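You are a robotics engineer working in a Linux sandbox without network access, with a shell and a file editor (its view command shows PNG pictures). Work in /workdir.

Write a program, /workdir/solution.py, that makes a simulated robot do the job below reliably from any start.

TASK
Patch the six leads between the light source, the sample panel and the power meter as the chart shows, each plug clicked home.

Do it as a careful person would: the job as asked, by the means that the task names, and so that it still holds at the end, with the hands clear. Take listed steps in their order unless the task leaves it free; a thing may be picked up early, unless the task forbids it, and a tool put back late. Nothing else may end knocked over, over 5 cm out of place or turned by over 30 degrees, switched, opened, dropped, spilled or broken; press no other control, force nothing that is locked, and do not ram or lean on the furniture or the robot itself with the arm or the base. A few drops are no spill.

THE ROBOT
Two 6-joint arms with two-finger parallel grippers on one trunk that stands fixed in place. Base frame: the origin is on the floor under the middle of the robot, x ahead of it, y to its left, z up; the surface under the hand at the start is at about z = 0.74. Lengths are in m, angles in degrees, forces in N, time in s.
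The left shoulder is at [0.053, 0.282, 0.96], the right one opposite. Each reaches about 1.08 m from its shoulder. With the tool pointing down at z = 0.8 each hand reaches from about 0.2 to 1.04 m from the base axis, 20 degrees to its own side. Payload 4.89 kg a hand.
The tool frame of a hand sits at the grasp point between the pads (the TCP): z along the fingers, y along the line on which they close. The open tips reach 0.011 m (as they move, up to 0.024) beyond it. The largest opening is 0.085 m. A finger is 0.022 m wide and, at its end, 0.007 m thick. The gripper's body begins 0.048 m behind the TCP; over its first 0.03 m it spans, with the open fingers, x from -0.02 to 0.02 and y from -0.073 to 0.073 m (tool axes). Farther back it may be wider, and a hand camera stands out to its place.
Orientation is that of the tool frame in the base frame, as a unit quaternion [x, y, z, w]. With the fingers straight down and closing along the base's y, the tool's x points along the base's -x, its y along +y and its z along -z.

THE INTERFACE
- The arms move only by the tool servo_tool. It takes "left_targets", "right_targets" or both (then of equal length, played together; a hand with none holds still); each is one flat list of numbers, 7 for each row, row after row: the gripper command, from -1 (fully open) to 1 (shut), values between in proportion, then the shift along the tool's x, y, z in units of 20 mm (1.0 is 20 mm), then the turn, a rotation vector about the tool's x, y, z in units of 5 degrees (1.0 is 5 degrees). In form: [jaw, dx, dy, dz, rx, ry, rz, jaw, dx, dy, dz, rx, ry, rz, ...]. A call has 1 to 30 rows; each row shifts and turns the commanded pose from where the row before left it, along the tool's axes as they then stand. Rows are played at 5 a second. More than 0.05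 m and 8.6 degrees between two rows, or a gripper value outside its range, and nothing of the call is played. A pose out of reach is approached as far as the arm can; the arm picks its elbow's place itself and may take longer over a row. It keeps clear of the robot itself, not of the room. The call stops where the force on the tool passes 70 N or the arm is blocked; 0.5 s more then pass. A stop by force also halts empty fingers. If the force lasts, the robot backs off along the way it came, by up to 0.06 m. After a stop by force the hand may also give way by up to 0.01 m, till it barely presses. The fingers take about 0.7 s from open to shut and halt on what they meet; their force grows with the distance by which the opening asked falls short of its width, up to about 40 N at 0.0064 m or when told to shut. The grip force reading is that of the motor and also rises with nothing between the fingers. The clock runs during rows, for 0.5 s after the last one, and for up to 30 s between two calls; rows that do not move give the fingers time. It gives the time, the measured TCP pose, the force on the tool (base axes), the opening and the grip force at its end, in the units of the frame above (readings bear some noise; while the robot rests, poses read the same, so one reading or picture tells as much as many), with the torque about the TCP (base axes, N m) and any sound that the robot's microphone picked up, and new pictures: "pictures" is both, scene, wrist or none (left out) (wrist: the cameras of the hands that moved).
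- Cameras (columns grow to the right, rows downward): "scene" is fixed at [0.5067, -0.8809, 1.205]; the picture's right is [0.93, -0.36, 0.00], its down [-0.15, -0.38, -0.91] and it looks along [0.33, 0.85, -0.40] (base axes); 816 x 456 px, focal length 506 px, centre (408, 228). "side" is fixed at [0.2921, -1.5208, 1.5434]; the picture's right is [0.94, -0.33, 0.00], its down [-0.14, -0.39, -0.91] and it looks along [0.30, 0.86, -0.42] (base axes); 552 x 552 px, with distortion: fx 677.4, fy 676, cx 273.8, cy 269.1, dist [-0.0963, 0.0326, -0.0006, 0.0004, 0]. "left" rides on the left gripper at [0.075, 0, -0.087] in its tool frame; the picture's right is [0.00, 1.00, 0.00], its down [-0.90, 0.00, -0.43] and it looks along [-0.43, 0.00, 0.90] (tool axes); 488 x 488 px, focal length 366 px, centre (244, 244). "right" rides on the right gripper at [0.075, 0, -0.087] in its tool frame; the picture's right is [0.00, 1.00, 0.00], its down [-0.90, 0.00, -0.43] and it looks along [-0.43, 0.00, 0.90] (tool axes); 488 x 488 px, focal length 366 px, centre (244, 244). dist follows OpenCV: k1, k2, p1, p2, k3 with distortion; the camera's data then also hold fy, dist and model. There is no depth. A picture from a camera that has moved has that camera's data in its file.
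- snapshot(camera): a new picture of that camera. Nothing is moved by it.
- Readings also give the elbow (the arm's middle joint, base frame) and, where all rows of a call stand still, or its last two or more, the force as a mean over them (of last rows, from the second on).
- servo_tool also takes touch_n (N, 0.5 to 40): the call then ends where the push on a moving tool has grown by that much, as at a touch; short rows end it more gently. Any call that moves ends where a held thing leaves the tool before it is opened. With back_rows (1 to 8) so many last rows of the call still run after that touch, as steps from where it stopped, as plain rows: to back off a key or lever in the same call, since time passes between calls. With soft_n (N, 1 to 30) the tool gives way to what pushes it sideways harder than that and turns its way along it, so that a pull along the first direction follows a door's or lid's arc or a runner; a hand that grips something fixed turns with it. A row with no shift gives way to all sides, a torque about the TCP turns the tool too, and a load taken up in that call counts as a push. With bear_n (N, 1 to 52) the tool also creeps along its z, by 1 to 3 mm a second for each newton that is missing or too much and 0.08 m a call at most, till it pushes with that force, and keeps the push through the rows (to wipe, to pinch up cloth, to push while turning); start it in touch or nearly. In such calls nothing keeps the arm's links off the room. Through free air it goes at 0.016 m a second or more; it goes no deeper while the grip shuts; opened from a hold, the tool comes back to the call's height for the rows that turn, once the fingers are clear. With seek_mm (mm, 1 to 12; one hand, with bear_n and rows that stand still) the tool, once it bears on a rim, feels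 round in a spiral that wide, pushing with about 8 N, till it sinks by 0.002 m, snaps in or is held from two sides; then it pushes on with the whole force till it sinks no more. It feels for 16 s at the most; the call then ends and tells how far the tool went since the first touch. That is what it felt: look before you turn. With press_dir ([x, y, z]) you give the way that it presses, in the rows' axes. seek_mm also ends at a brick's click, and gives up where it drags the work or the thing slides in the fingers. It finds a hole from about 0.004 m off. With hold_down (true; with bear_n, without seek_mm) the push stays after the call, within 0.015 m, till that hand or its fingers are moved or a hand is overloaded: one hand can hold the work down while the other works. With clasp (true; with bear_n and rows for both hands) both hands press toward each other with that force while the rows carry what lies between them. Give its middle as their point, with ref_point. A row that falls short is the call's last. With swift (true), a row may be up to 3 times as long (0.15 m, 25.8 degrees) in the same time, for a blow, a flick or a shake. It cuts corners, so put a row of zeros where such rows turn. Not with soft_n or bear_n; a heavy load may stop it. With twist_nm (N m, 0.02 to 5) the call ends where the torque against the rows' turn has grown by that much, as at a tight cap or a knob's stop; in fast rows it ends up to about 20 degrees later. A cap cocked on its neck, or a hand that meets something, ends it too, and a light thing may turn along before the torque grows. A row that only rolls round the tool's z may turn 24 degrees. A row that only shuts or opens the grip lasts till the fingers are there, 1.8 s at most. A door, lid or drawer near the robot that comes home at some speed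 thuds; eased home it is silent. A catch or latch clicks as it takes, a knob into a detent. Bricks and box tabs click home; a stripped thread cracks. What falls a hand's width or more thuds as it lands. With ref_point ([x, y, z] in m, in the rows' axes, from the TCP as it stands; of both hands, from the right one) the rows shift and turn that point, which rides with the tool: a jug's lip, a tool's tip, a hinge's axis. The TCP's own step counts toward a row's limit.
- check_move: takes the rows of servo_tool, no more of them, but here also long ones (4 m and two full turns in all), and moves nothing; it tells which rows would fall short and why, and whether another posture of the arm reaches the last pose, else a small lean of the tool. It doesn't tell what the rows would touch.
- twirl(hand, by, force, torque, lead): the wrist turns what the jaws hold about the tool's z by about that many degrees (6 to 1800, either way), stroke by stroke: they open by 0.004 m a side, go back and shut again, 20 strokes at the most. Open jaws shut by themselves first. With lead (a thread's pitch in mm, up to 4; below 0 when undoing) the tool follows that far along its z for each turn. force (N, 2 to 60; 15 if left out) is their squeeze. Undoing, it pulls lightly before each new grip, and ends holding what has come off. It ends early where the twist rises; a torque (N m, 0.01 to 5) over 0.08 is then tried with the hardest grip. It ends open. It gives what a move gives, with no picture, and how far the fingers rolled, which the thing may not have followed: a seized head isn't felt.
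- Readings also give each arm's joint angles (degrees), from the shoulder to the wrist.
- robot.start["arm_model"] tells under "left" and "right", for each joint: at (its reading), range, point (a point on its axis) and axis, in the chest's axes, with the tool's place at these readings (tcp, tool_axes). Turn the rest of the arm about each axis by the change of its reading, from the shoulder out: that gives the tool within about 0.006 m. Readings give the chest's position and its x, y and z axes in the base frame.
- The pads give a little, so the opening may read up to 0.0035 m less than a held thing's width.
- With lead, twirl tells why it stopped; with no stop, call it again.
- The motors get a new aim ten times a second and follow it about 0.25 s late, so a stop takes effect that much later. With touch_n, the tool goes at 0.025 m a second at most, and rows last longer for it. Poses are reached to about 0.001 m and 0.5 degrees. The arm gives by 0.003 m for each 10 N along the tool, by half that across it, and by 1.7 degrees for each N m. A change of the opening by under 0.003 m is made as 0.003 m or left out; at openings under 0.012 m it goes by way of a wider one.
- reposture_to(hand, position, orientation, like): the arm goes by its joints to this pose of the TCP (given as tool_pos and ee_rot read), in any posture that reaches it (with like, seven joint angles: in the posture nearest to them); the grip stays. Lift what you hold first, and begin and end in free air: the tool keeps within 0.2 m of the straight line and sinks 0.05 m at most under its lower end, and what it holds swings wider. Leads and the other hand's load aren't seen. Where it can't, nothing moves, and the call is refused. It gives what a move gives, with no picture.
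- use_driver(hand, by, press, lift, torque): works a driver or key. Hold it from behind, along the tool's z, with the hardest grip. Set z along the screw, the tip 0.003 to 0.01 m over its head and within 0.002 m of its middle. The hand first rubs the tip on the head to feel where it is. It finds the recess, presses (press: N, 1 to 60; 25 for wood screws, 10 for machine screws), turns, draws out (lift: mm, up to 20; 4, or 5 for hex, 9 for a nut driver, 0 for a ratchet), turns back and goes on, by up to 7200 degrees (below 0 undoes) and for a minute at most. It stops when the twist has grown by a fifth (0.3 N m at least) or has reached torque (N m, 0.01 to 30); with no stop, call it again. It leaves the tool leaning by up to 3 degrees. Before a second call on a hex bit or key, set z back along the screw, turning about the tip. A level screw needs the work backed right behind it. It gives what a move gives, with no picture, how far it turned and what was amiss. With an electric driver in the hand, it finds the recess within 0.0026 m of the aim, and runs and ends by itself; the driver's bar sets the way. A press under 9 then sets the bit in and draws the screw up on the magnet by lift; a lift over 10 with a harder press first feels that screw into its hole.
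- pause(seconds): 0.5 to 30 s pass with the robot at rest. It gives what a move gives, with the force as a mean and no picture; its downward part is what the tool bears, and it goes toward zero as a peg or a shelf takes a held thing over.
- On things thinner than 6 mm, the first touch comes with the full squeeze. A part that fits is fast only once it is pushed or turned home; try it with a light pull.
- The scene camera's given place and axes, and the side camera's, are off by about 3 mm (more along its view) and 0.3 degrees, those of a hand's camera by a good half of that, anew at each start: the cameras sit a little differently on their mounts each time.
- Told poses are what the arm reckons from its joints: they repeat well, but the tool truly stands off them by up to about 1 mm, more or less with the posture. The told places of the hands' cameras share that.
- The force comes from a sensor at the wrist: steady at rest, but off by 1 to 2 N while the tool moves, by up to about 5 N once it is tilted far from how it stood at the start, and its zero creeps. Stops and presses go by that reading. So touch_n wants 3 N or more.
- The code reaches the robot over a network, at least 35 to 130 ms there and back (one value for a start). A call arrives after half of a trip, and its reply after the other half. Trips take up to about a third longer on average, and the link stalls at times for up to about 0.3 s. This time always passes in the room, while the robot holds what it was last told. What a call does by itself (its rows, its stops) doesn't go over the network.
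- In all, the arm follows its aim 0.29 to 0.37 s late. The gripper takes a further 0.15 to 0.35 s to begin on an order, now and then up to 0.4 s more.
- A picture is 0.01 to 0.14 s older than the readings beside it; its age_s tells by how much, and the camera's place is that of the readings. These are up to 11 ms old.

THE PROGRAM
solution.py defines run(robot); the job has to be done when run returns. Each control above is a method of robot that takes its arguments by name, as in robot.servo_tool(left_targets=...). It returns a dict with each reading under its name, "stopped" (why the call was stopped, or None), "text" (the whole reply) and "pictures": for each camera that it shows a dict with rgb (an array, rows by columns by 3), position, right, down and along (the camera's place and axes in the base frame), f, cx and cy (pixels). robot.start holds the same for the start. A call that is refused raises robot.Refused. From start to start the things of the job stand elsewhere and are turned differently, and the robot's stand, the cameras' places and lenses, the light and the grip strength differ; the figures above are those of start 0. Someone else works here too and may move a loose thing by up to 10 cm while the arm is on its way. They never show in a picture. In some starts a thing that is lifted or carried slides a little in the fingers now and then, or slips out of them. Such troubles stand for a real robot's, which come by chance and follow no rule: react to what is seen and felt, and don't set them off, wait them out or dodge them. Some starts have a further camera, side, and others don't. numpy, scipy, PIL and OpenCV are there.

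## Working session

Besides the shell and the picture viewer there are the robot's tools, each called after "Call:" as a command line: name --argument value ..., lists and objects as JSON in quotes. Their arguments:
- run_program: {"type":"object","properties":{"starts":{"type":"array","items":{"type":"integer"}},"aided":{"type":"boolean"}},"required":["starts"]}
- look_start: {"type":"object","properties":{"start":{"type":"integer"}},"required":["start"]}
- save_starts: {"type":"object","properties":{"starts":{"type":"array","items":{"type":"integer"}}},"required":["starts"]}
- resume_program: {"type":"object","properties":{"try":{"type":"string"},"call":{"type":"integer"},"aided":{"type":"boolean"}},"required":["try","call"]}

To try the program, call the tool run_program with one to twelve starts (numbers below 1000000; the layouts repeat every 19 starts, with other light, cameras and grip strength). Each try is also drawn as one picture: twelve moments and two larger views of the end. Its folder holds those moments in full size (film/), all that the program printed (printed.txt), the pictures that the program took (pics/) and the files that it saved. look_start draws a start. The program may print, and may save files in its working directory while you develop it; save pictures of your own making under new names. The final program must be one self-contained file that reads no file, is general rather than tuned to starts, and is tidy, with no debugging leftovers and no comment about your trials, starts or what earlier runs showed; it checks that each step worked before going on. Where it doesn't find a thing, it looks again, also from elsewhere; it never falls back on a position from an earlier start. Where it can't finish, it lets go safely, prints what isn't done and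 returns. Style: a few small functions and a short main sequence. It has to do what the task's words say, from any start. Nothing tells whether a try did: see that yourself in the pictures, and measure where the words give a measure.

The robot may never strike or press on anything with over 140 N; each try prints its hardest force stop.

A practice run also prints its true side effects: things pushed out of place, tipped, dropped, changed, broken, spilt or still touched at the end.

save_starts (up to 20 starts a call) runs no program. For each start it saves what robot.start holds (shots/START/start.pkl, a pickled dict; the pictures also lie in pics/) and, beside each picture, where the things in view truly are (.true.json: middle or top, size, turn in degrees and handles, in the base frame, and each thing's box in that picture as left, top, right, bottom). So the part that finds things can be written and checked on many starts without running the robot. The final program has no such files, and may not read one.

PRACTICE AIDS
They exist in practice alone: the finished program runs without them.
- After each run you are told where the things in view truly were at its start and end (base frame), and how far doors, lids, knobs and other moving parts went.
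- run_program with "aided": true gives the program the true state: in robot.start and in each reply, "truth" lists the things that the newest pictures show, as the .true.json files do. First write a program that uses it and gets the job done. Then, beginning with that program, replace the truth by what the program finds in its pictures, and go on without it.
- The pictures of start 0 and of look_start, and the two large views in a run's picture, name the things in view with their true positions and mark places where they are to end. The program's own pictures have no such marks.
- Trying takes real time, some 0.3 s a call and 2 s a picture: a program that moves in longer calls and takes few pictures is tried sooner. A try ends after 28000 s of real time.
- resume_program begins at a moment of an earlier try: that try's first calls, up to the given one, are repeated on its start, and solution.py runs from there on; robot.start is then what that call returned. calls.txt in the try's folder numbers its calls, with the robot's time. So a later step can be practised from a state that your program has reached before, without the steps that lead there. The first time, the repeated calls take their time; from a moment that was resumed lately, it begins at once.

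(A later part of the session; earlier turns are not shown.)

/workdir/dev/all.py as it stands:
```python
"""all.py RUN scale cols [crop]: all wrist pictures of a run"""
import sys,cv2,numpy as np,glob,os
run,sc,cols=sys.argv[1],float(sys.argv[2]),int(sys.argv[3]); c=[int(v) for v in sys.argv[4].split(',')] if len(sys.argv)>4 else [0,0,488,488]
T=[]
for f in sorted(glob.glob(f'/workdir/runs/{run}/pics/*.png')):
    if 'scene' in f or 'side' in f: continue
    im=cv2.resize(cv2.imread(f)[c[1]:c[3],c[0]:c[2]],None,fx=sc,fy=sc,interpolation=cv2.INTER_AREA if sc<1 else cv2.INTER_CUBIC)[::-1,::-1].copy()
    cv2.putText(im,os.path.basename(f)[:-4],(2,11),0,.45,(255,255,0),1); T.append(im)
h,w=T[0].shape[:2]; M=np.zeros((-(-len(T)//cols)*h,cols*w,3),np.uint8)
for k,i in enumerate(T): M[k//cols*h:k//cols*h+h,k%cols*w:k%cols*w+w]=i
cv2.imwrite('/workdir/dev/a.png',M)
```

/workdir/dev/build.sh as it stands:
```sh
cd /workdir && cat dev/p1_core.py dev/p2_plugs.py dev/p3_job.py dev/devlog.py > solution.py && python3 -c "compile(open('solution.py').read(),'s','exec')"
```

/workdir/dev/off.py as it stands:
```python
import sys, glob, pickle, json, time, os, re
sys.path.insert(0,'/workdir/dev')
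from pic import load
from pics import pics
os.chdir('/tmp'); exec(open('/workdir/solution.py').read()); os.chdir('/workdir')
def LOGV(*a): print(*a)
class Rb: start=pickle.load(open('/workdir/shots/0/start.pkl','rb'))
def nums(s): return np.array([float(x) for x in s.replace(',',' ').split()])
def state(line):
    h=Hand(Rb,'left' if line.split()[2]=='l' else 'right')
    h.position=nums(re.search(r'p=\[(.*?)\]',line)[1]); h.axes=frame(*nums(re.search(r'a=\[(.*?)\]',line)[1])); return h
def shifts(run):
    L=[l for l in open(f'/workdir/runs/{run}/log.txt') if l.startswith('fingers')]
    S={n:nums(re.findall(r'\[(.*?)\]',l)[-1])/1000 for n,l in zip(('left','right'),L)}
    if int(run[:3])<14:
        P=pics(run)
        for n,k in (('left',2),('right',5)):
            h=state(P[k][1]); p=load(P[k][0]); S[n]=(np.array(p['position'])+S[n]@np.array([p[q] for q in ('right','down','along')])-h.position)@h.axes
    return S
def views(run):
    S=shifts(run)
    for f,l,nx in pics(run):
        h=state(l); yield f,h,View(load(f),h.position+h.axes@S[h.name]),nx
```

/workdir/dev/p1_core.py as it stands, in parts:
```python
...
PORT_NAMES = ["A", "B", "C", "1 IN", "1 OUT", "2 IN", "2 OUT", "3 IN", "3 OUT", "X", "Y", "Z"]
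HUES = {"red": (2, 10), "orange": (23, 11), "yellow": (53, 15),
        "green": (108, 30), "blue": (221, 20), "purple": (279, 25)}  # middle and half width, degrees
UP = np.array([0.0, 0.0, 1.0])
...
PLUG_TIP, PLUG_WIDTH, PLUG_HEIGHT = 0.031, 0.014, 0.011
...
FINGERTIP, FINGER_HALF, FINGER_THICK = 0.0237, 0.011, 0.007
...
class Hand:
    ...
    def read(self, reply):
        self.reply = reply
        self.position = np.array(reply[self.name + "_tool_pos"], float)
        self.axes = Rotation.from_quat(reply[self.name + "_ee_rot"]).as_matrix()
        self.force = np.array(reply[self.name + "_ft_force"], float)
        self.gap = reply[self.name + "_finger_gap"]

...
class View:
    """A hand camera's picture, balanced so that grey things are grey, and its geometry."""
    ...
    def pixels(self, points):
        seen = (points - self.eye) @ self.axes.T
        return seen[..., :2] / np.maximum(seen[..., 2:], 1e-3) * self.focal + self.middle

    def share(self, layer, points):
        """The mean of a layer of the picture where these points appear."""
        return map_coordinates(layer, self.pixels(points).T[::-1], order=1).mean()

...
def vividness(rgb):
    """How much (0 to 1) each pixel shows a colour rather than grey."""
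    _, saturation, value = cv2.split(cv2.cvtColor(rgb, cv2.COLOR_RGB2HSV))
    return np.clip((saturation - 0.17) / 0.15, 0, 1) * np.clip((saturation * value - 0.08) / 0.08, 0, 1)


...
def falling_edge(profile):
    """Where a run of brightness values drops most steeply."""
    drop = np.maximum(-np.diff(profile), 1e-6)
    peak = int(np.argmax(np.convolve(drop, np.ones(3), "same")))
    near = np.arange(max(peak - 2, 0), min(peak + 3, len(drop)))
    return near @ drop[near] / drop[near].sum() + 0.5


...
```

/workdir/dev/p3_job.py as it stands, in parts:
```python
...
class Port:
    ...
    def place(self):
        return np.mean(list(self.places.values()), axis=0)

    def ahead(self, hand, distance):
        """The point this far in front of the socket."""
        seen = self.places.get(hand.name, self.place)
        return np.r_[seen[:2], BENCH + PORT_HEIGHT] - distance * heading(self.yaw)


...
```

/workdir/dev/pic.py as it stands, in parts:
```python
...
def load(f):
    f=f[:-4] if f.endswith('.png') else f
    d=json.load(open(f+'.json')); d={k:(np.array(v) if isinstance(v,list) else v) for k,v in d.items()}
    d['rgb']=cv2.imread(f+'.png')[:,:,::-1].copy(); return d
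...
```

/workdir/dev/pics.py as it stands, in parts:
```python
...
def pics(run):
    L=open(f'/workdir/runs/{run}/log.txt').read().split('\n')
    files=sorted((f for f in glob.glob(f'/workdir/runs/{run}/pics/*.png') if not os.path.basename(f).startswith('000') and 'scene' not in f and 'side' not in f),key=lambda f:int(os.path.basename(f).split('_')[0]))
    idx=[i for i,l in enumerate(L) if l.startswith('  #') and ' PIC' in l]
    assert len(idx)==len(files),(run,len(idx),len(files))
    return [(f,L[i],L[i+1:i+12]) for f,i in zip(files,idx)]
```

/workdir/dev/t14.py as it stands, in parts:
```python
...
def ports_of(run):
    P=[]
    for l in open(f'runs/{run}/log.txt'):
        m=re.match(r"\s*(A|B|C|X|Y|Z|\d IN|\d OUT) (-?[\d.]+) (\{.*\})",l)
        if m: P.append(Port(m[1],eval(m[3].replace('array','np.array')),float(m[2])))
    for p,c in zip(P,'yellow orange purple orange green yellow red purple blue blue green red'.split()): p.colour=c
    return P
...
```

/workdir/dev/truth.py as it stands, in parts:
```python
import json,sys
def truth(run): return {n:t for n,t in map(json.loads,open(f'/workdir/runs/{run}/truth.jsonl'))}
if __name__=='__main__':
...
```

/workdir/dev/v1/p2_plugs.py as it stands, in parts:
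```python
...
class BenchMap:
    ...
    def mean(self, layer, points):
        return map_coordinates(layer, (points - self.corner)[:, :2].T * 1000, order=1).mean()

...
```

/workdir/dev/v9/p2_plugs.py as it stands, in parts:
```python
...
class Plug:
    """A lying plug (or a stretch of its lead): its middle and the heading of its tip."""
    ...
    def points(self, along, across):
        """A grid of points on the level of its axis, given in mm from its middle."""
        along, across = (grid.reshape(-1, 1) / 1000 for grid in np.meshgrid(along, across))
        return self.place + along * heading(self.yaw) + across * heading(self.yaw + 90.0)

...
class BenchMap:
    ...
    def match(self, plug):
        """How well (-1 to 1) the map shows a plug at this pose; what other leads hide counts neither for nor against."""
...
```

```bash
cd /workdir; python3 dev/all.py 031_start136 0.9 4; cut -c1-200 runs/031_start136/log.txt | grep -v PIC
```

```text
  #1 t=678.4 r n=14 p=[0.754  0.0343 0.8798] a=[-0.1 -0.   0.3] f=[-0.8 -0.9  0.7] g=85.1 {'touch_n': 9.0}   
  #3 t=681.9 r n=7 p=[0.7544 0.0344 0.8807] a=[ 0.3 55.  -0.2] f=[ 1.3 -0.4 -2.7] g=85.1 {'touch_n': 9.0}   
  #5 t=688.8 r n=4 p=[0.7549 0.0342 0.9904] a=[-0.2 55.4 -1.1] f=[ 2.8  1.4 -5.6] g=85.1 {'touch_n': 6}  stopped in row 4 (right hand): TOUCH 
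  #7 t=695.3 r n=3 p=[0.7537 0.0351 0.8808] a=[-0.1 55.  -0.4] f=[ 1.  -0.3 -1.5] g=85.1 {'touch_n': 9.0}   
  #8 t=698.1 r n=10 p=[0.7535 0.0352 0.8806] a=[-72.6  14.2  53.9] f=[ 1.2  0.7 -2.2] g=85.1 {'touch_n': 9.0}   
  #10 t=706.1 r n=4 p=[0.754  0.0351 1.0293] a=[-72.4  14.2  53.8] f=[ 0.7 -0.1 -1.9] g=85.1 {'touch_n': 6}   
  #12 t=714.2 r n=4 p=[0.7538 0.034  0.8804] a=[-72.4  14.2  53.8] f=[ 1.3  0.5 -1.3] g=85.1 {'touch_n': 9.0}   
  #13 t=716.8 r n=9 p=[0.7548 0.0338 0.88  ] a=[-163.   -51.8   22.9] f=[ 1.2  0.5 -1.7] g=85.1 {'touch_n': 9.0}   
  #15 t=725.0 r n=4 p=[0.7541 0.0338 1.0294] a=[-163.   -51.7   22.9] f=[ 0.3  0.6 -2.2] g=85.1 {'touch_n': 6}   
  #17 t=733.0 r n=4 p=[0.7541 0.0343 0.8803] a=[-162.9  -51.8   22.9] f=[ 1.2  0.2 -1.8] g=85.1 {'touch_n': 9.0}   
  #18 t=739.6 r n=29 p=[0.754  0.0349 0.8801] a=[ 73.2  13.7 -54.1] f=[ 1.5  0.3 -2.1] g=85.1 {'touch_n': 9.0}   
  #20 t=747.7 r n=4 p=[0.7543 0.0346 1.03  ] a=[ 73.2  13.7 -54.1] f=[ 0.7  0.6 -3.1] g=85.1 {'touch_n': 6}   
  #22 t=755.9 r n=4 p=[0.754  0.0341 0.8795] a=[ 73.2  13.7 -54.1] f=[ 0.6  0.4 -1.8] g=85.1 {'touch_n': 9.0}   
  #23 t=758.5 r n=9 p=[0.7539 0.0343 0.8796] a=[163.2 -51.7 -22.4] f=[ 0.8 -0.7 -1.8] g=85.1 {'touch_n': 9.0}   
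  #25 t=766.6 r n=4 p=[0.7535 0.0344 1.0287] a=[163.2 -51.7 -22.5] f=[ 1.4 -0.2 -2.8] g=85.1 {'touch_n': 6}   
  #27 t=774.6 r n=4 p=[0.7549 0.0345 0.8804] a=[163.2 -51.7 -22.5] f=[ 1.3 -0.1 -1.3] g=85.1 {'touch_n': 9.0}   
```

View /workdir/dev/a.png

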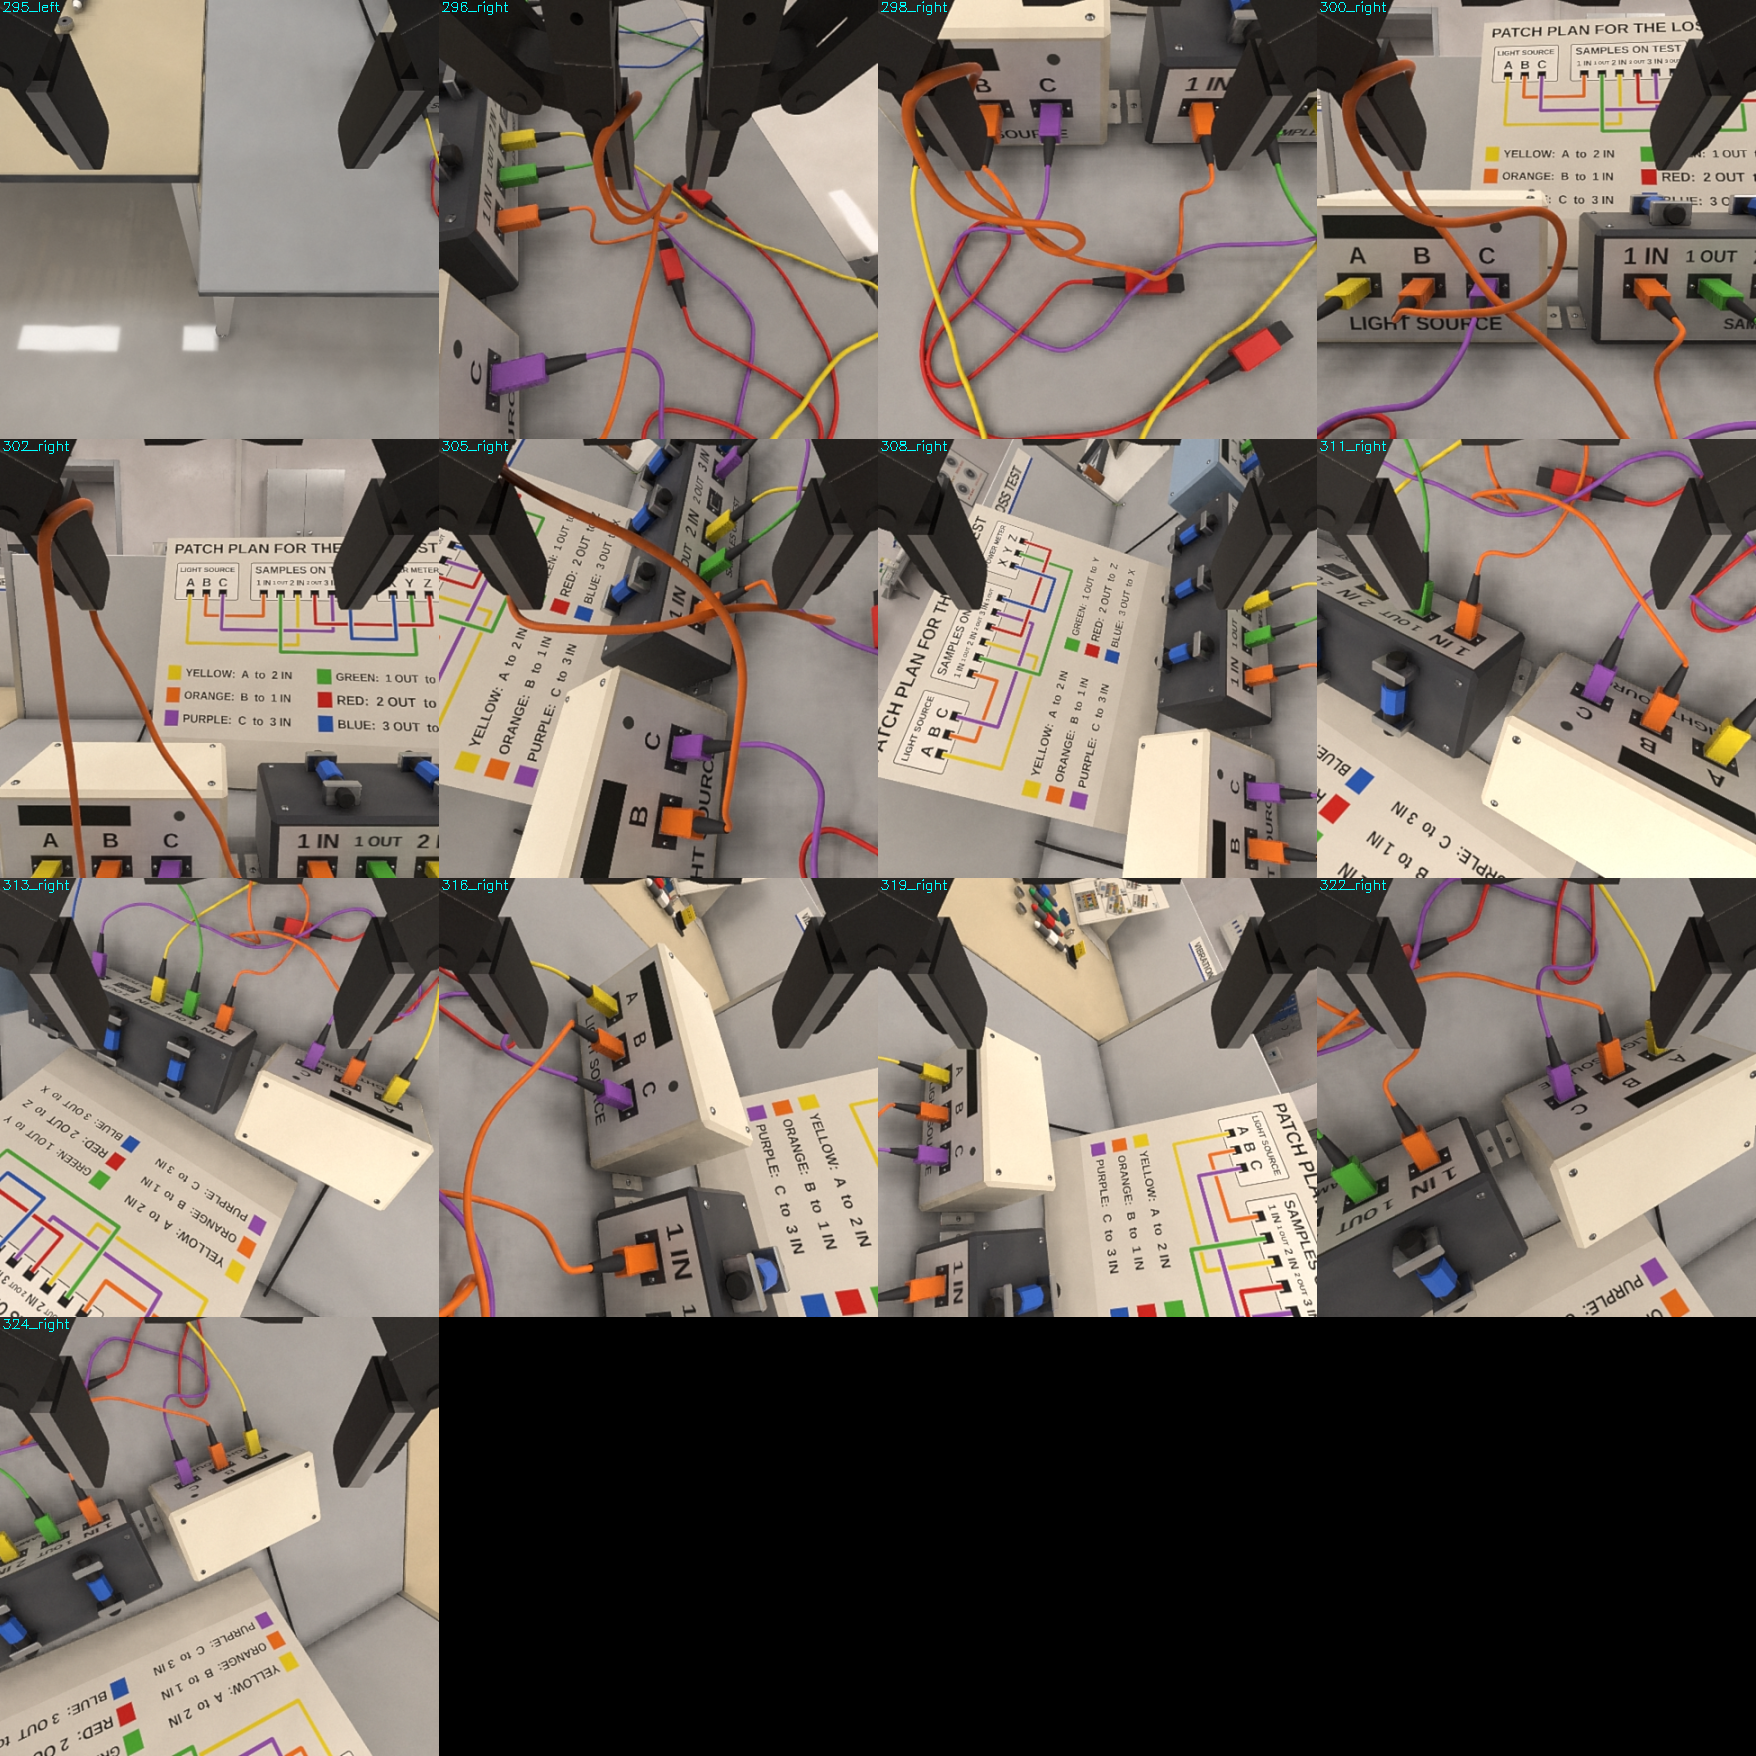

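```bash
cd /workdir; sh dev/build.sh; cat > dev/t25.py <<'E'
__name__='x'; exec(open('/workdir/dev/t14.py').read())
def LOGV(*a): pass
def score(h,view,gap):
    vivid=vividness(view.rgb)
    out=[]
    for side in (-1,1):
        pts=np.array([(FINGER_HALF, side*(gap/2+0.003), z) for z in np.arange(-0.022,0.018,0.001)])
        out.append(view.share(vivid,h.position+pts@h.axes.T))
    return max(out)
R=[]
for run in sorted(os.listdir('runs')):
    if run[:3] not in ('022','023'): continue
    for (f,l,nx),(f2,h,v,nx2) in zip(pics(run),views(run)):
        gap=float(re.search(r'g=([\d.]+)',l)[1])/1000
        if 0.016<gap<0.025: R.append((score(h,v,gap),run,l.split()[0],gap))
R.sort(reverse=True); print(len(R)); 
for r in R[:25]: print(r)
# hooked ones: take the told camera
for f,gap in (('025_start136/pics/271_right',.019),('025_start136/pics/259_left',.019),('028_start136/pics/309_right',.022),('030_start136/pics/295_right',.021)):
    p=load(f'runs/{f}.png'); h=Hand(Rb,'right')
    A=np.array([p[k] for k in ('right','down','along')]); A0=np.array([Rb.start['pictures']['right'][k] for k in ('right','down','along')])@h.axes
    h.axes=A.T@A0; h.position=np.array(p['position'])-h.axes@h.camera
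    print(f,score(h,View(p,np.array(p['position'])),gap))
E
python3 dev/t25.py
```

```text
512
(np.float32(0.00977011), '023_start71', '#182', 0.019600000000000003)
(np.float32(0.002131323), '023_start79', '#96', 0.0193)
(np.float32(0.00023590811), '022_start60', '#96', 0.0192)
(np.float32(0.0001379659), '022_start61', '#211', 0.0192)
(np.float32(5.29657e-05), '022_start61', '#286', 0.0189)
(np.float32(1.1184874e-05), '023_start79', '#254', 0.019600000000000003)
(np.float32(0.0), '023_start80', '#88', 0.0189)
(np.float32(0.0), '023_start80', '#78', 0.0189)
(np.float32(0.0), '023_start80', '#62', 0.0192)
(np.float32(0.0), '023_start80', '#48', 0.019600000000000003)
(np.float32(0.0), '023_start80', '#38', 0.0189)
(np.float32(0.0), '023_start80', '#333', 0.0189)
(np.float32(0.0), '023_start80', '#323', 0.0192)
(np.float32(0.0), '023_start80', '#313', 0.0189)
(np.float32(0.0), '023_start80', '#296', 0.0192)
(np.float32(0.0), '023_start80', '#285', 0.0192)
(np.float32(0.0), '023_start80', '#265', 0.0189)
(np.float32(0.0), '023_start80', '#254', 0.0192)
(np.float32(0.0), '023_start80', '#235', 0.0192)
(np.float32(0.0), '023_start80', '#214', 0.0189)
(np.float32(0.0), '023_start80', '#21', 0.019600000000000003)
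(np.float32(0.0), '023_start80', '#198', 0.0189)
(np.float32(0.0), '023_start80', '#181', 0.0192)
(np.float32(0.0), '023_start80', '#164', 0.0189)
(np.float32(0.0), '023_start80', '#147', 0.0189)
025_start136/pics/271_right 0.10849442
025_start136/pics/259_left 0.0
028_start136/pics/309_right 0.17274953
030_start136/pics/295_right 0.18673153
```

```bash
cd /workdir; cat > dev/t26.py <<'E'
__name__='x'; exec(open('/workdir/dev/t14.py').read())
def LOGV(*a): pass
D=[]
for run in sorted(os.listdir('runs')):
    if run[:3] not in ('020','021','022','023') or not os.path.exists(f'runs/{run}/truth.jsonl'): continue
    try: ports=ports_of(run); P=pics(run)
    except Exception as e: print(run,e); continue
    T={n:t for n,t in map(json.loads,open(f'runs/{run}/truth.jsonl'))}
    for (f,l,nx),(f2,h,v,_) in zip(P,views(run)):
        if not nx[0].startswith('inspect'): continue
        name=re.match(r'inspect (\d IN|\d OUT|\w)',nx[0])[1]; k=PORT_NAMES.index(name); n=int(l.split()[0][1:])
        for port in ports[k:k+3]:
            face=0.855 if port.place[0]<0.88 else 0.905
            t=[x['centre'] for x in T.get(n,[]) if f'{port.colour} test plug' in x['name'] and abs(x['centre'][1]-port.place[1])<0.01 and x['centre'][2]>0.78]
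            D.append((run,n,port,h.name,v,(face-0.0195-t[0][0])*1000 if t else np.nan))
pickle.dump([(r,n,(p.name,p.places,p.yaw,p.colour),hn,dict(v.__dict__,rgb=v.rgb.astype(np.float16)),t) for r,n,p,hn,v,t in D],open('/tmp/insp.pkl','wb'))
print(len(D)); print(np.sort([d[5] for d in D if d[5]==d[5]]).round(2))
E
python3 dev/t26.py; head -c 700 runs/023_start79/truth.jsonl
```

```text
288
[-0.5 -0.5 -0.5 -0.5 -0.5 -0.5 -0.5 -0.5 -0.5 -0.5 -0.5 -0.5 -0.5 -0.5 -0.5 -0.5 -0.5 -0.5 -0.5 -0.5 -0.5 -0.5 -0.5 -0.5 -0.5 -0.5 -0.5 -0.5 -0.5 -0.5 -0.5 -0.5 -0.5 -0.5 -0.5 -0.5 -0.5 -0.5 -0.5
 -0.5 -0.5 -0.5 -0.5 -0.5 -0.5 -0.5 -0.5 -0.5 -0.5 -0.5 -0.5 -0.5 -0.5 -0.5 -0.5 -0.5 -0.5 -0.5 -0.5 -0.5 -0.5 -0.5 -0.5 -0.5 -0.5 -0.5 -0.5 -0.5 -0.5 -0.5 -0.5 -0.5 -0.5 -0.5 -0.5 -0.5 -0.5 -0.5
 -0.5 -0.5 -0.5 -0.5 -0.5 -0.5 -0.5 -0.5 -0.5 -0.5 -0.5 -0.5 -0.5 -0.5 -0.5 -0.5 -0.5 -0.5 -0.5 -0.5 -0.5 -0.5 -0.5 -0.5 -0.5 -0.5 -0.5 -0.5 -0.5 -0.5 -0.5 -0.5 -0.5 -0.5 -0.5 -0.5 -0.5 -0.5 -0.5
 -0.5 -0.5 -0.5 -0.5  0.5  0.5  0.5  0.5  0.5  0.5  0.5  0.5  0.5  0.5  0.5  0.5  0.5  0.5  0.5  0.5  0.5  0.5  0.5  0.5  0.5  0.5  0.5  0.5  0.5  0.5  0.5  0.5  0.5  0.5  0.5  0.5  0.5  0.5  0.5
  0.5  0.5  0.5  0.5  0.5  0.5  0.5  0.5  0.5  0.5  0.5  0.5  0.5  0.5  0.5  0.5  0.5  0.5  0.5  0.5  0.5  0.5  0.5  0.5  0.5  0.5  0.5  0.5  0.5  0.5  0.5  0.5  0.5  0.5  0.5  0.5  0.5  0.5  0.5
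  0.5  0.5  0.5  0.5  0.5  0.5  0.5  0.5  0.5  0.5  0.5  0.5  0.5  0.5  0.5  0.5  0.5  0.5  0.5  0.5  0.5  0.5  0.5  0.5  0.5  0.5  0.5  0.5  0.5  0.5  0.5  0.5  0.5  0.5  0.5  0.5  0.5  0.5  0.5
  0.5  0.5  1.5  1.5  1.5  1.5]
[2, [{"name": "yellow test lead", "centre": [0.565, 0.093, 0.662], "corners": [[0.617, -0.017, 0.745], [0.617, -0.017, 0.745], [0.567, 0.147, 0.555], [0.532, 0.117, 0.582]], "top_z": 0.746}, {"name": "yellow test plug", "centre": [0.627, -0.044, 0.745], "size": [0.014, 0.011, 0.062], "yaw": -159.0, "tilt": 90, "foot_top_z": [0.74, 0.751]}, {"name": "yellow test plug", "centre": [0.627, 0.031, 0.746], "size": [0.014, 0.011, 0.062], "yaw": -137.0, "tilt": 90, "foot_top_z": [0.74, 0.751]}, {"name": "orange test lead", "centre": [0.763, -0.52, 0.742], "corners": [[0.749, -0.647, 0.742], [0.787, -0.353, 0.745], [0.787, -0.353, 0.745], [0.725, -0.644, 0.742]], "top_z": 0.745}, {"name": "orange tes
```

```bash
cd /workdir; cat > dev/t27.py <<'E'
__name__='x'; exec(open('/workdir/dev/t14.py').read())
def LOGV(*a): pass
class H: 
    def __init__(s,n): s.name=n
D=[]
for r,n,p,hn,vd,t in pickle.load(open('/tmp/insp.pkl','rb')):
    v=View.__new__(View); v.__dict__.update(vd); v.rgb=v.rgb.astype(np.float32); D.append((r,n,Port(*p),H(hn),v,t))
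def crops(L,name='a'):
    T=[]
    for r,n,port,h,v,t,*rest in L:
        c=v.pixels(port.ahead(h,0.005)).round().astype(int)
        im=np.clip(v.rgb[c[1]-36:c[1]+28,c[0]-30:c[0]+30]*170,0,255).astype(np.uint8)[::-1,::-1,::-1]
        im=cv2.resize(im,None,fx=4,fy=4,interpolation=cv2.INTER_CUBIC).copy()
        cv2.putText(im,f'{r[9:]} {port.name} t{t:.1f} '+' '.join(f'{x:.1f}' for x in rest),(2,250),0,.5,(255,255,0),1); T.append(im)
    cols=7; hh,w=T[0].shape[:2]; M=np.zeros((-(-len(T)//cols)*hh,cols*w,3),np.uint8)
    for k,i in enumerate(T): M[k//cols*hh:k//cols*hh+hh,k%cols*w:k%cols*w+w]=i
    cv2.imwrite(f'dev/{name}.png',M)
if len(sys.argv)>1 and sys.argv[1]=='show':
    crops([d for d in D if d[5]>1]+D[:17])
E
python3 dev/t27.py show
```

```text
(no output)
```

View /workdir/dev/a.png

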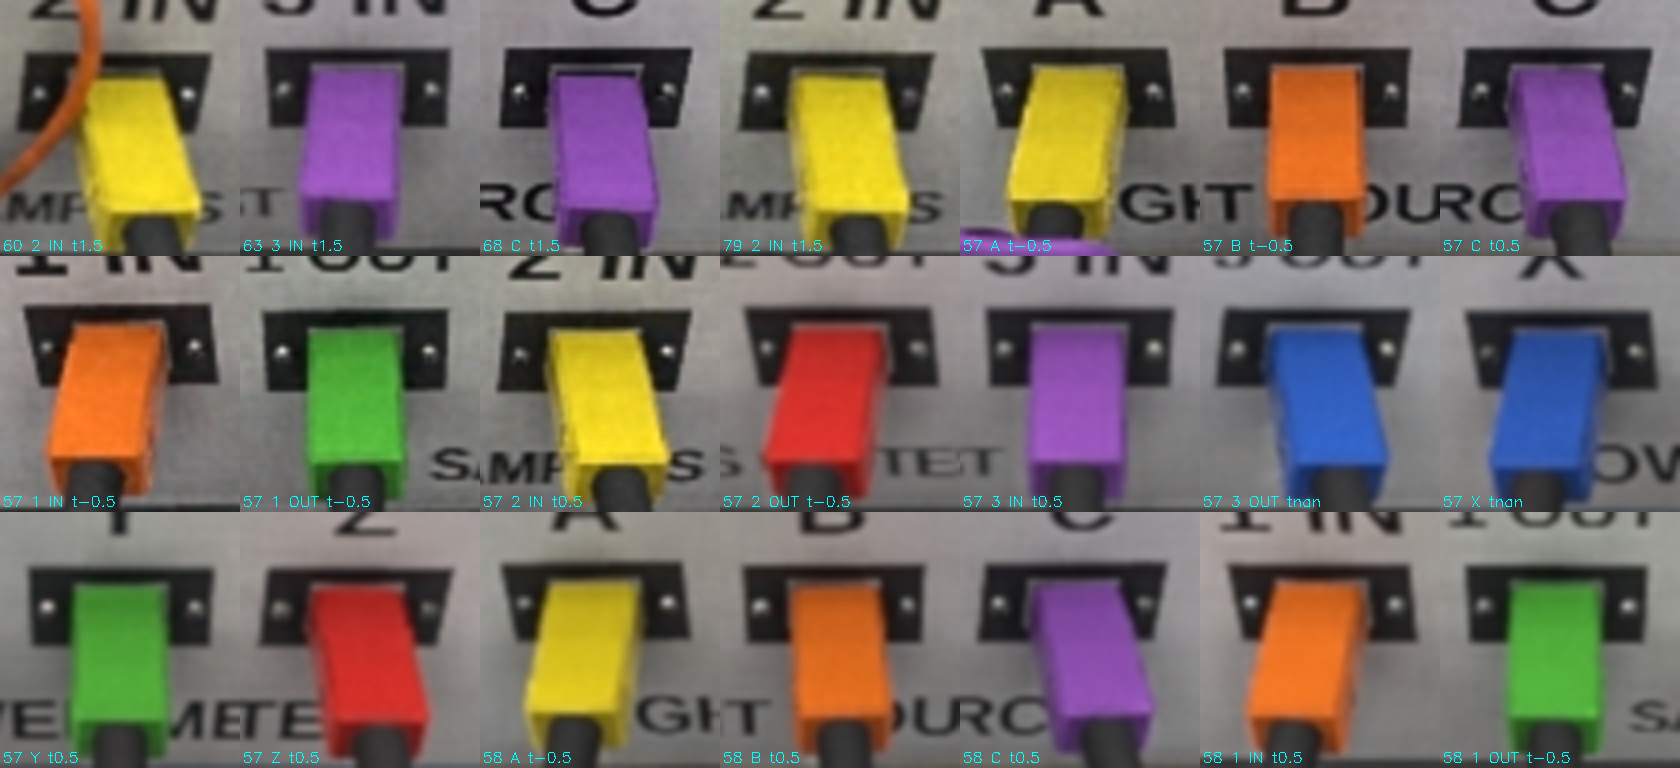

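```bash
cd /workdir; cat > dev/t28.py <<'E'
exec(open('/workdir/dev/t27.py').read())
def standing_out(hand, view, port):
    top = Plug(port.colour, port.ahead(hand, 0.0) + UP * PLUG_HEIGHT / 2, port.yaw)
    bright, coloured = (np.array([view.share(layer, top.points([along], range(-4, 5))) for along in range(8, -15, -1)])
                        for layer in (view.rgb.min(2), np.ptp(view.rgb, axis=2)))
    sight = top.place - view.eye
    a,b=falling_edge(bright[:8]),falling_edge(-coloured)
    return b - a + 3.5 * sight[0] / sight[2], a, b
R=[(*d,*standing_out(d[3],d[4],d[2])) for d in D]
for t in (-.5,.5,1.5):
    x=np.array([r[6] for r in R if abs(r[5]-t)<.1]); print(t,len(x),x.mean().round(2),x.std().round(2),np.sort(x)[[0,1,-4,-3,-2,-1]].round(2))
for c in HUES:
    x=np.array([r[6] for r in R if r[2].colour==c]); print(c,np.median(x).round(2),x.std().round(2),np.sort(x)[[0,1,-4,-3,-2,-1]].round(2))
print(np.percentile([r[7] for r in R],[0,5,50,95,100]).round(1),np.percentile([r[8] for r in R],[0,5,50,95,100]).round(1))
R.sort(key=lambda r:-r[6]); crops([r[:7] for r in R[:14]+R[-7:]])
E
python3 dev/t28.py
```

```text
-0.5 121 1.26 0.27 [0.61 0.62 1.77 1.82 1.85 2.42]
0.5 115 1.38 0.29 [0.67 0.71 1.98 2.01 2.14 2.21]
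1.5 4 2.26 0.5 [1.55 2.25 1.55 2.25 2.3  2.96]
red 1.26 0.26 [0.65 0.71 1.6  1.67 1.85 1.87]
orange 1.37 0.32 [0.62 0.87 1.84 1.85 2.14 2.21]
yellow 1.32 0.36 [0.61 0.74 1.98 2.25 2.3  2.42]
green 1.27 0.26 [0.67 0.72 1.63 1.63 1.97 2.01]
blue 1.39 0.29 [0.59 0.69 1.84 1.89 2.04 2.14]
purple 1.32 0.36 [0.71 0.71 1.82 1.87 1.91 2.96]
[2.8 3.8 4.9 5.8 6.1] [ 8.2  8.7  9.8 11.3 12.4]
```

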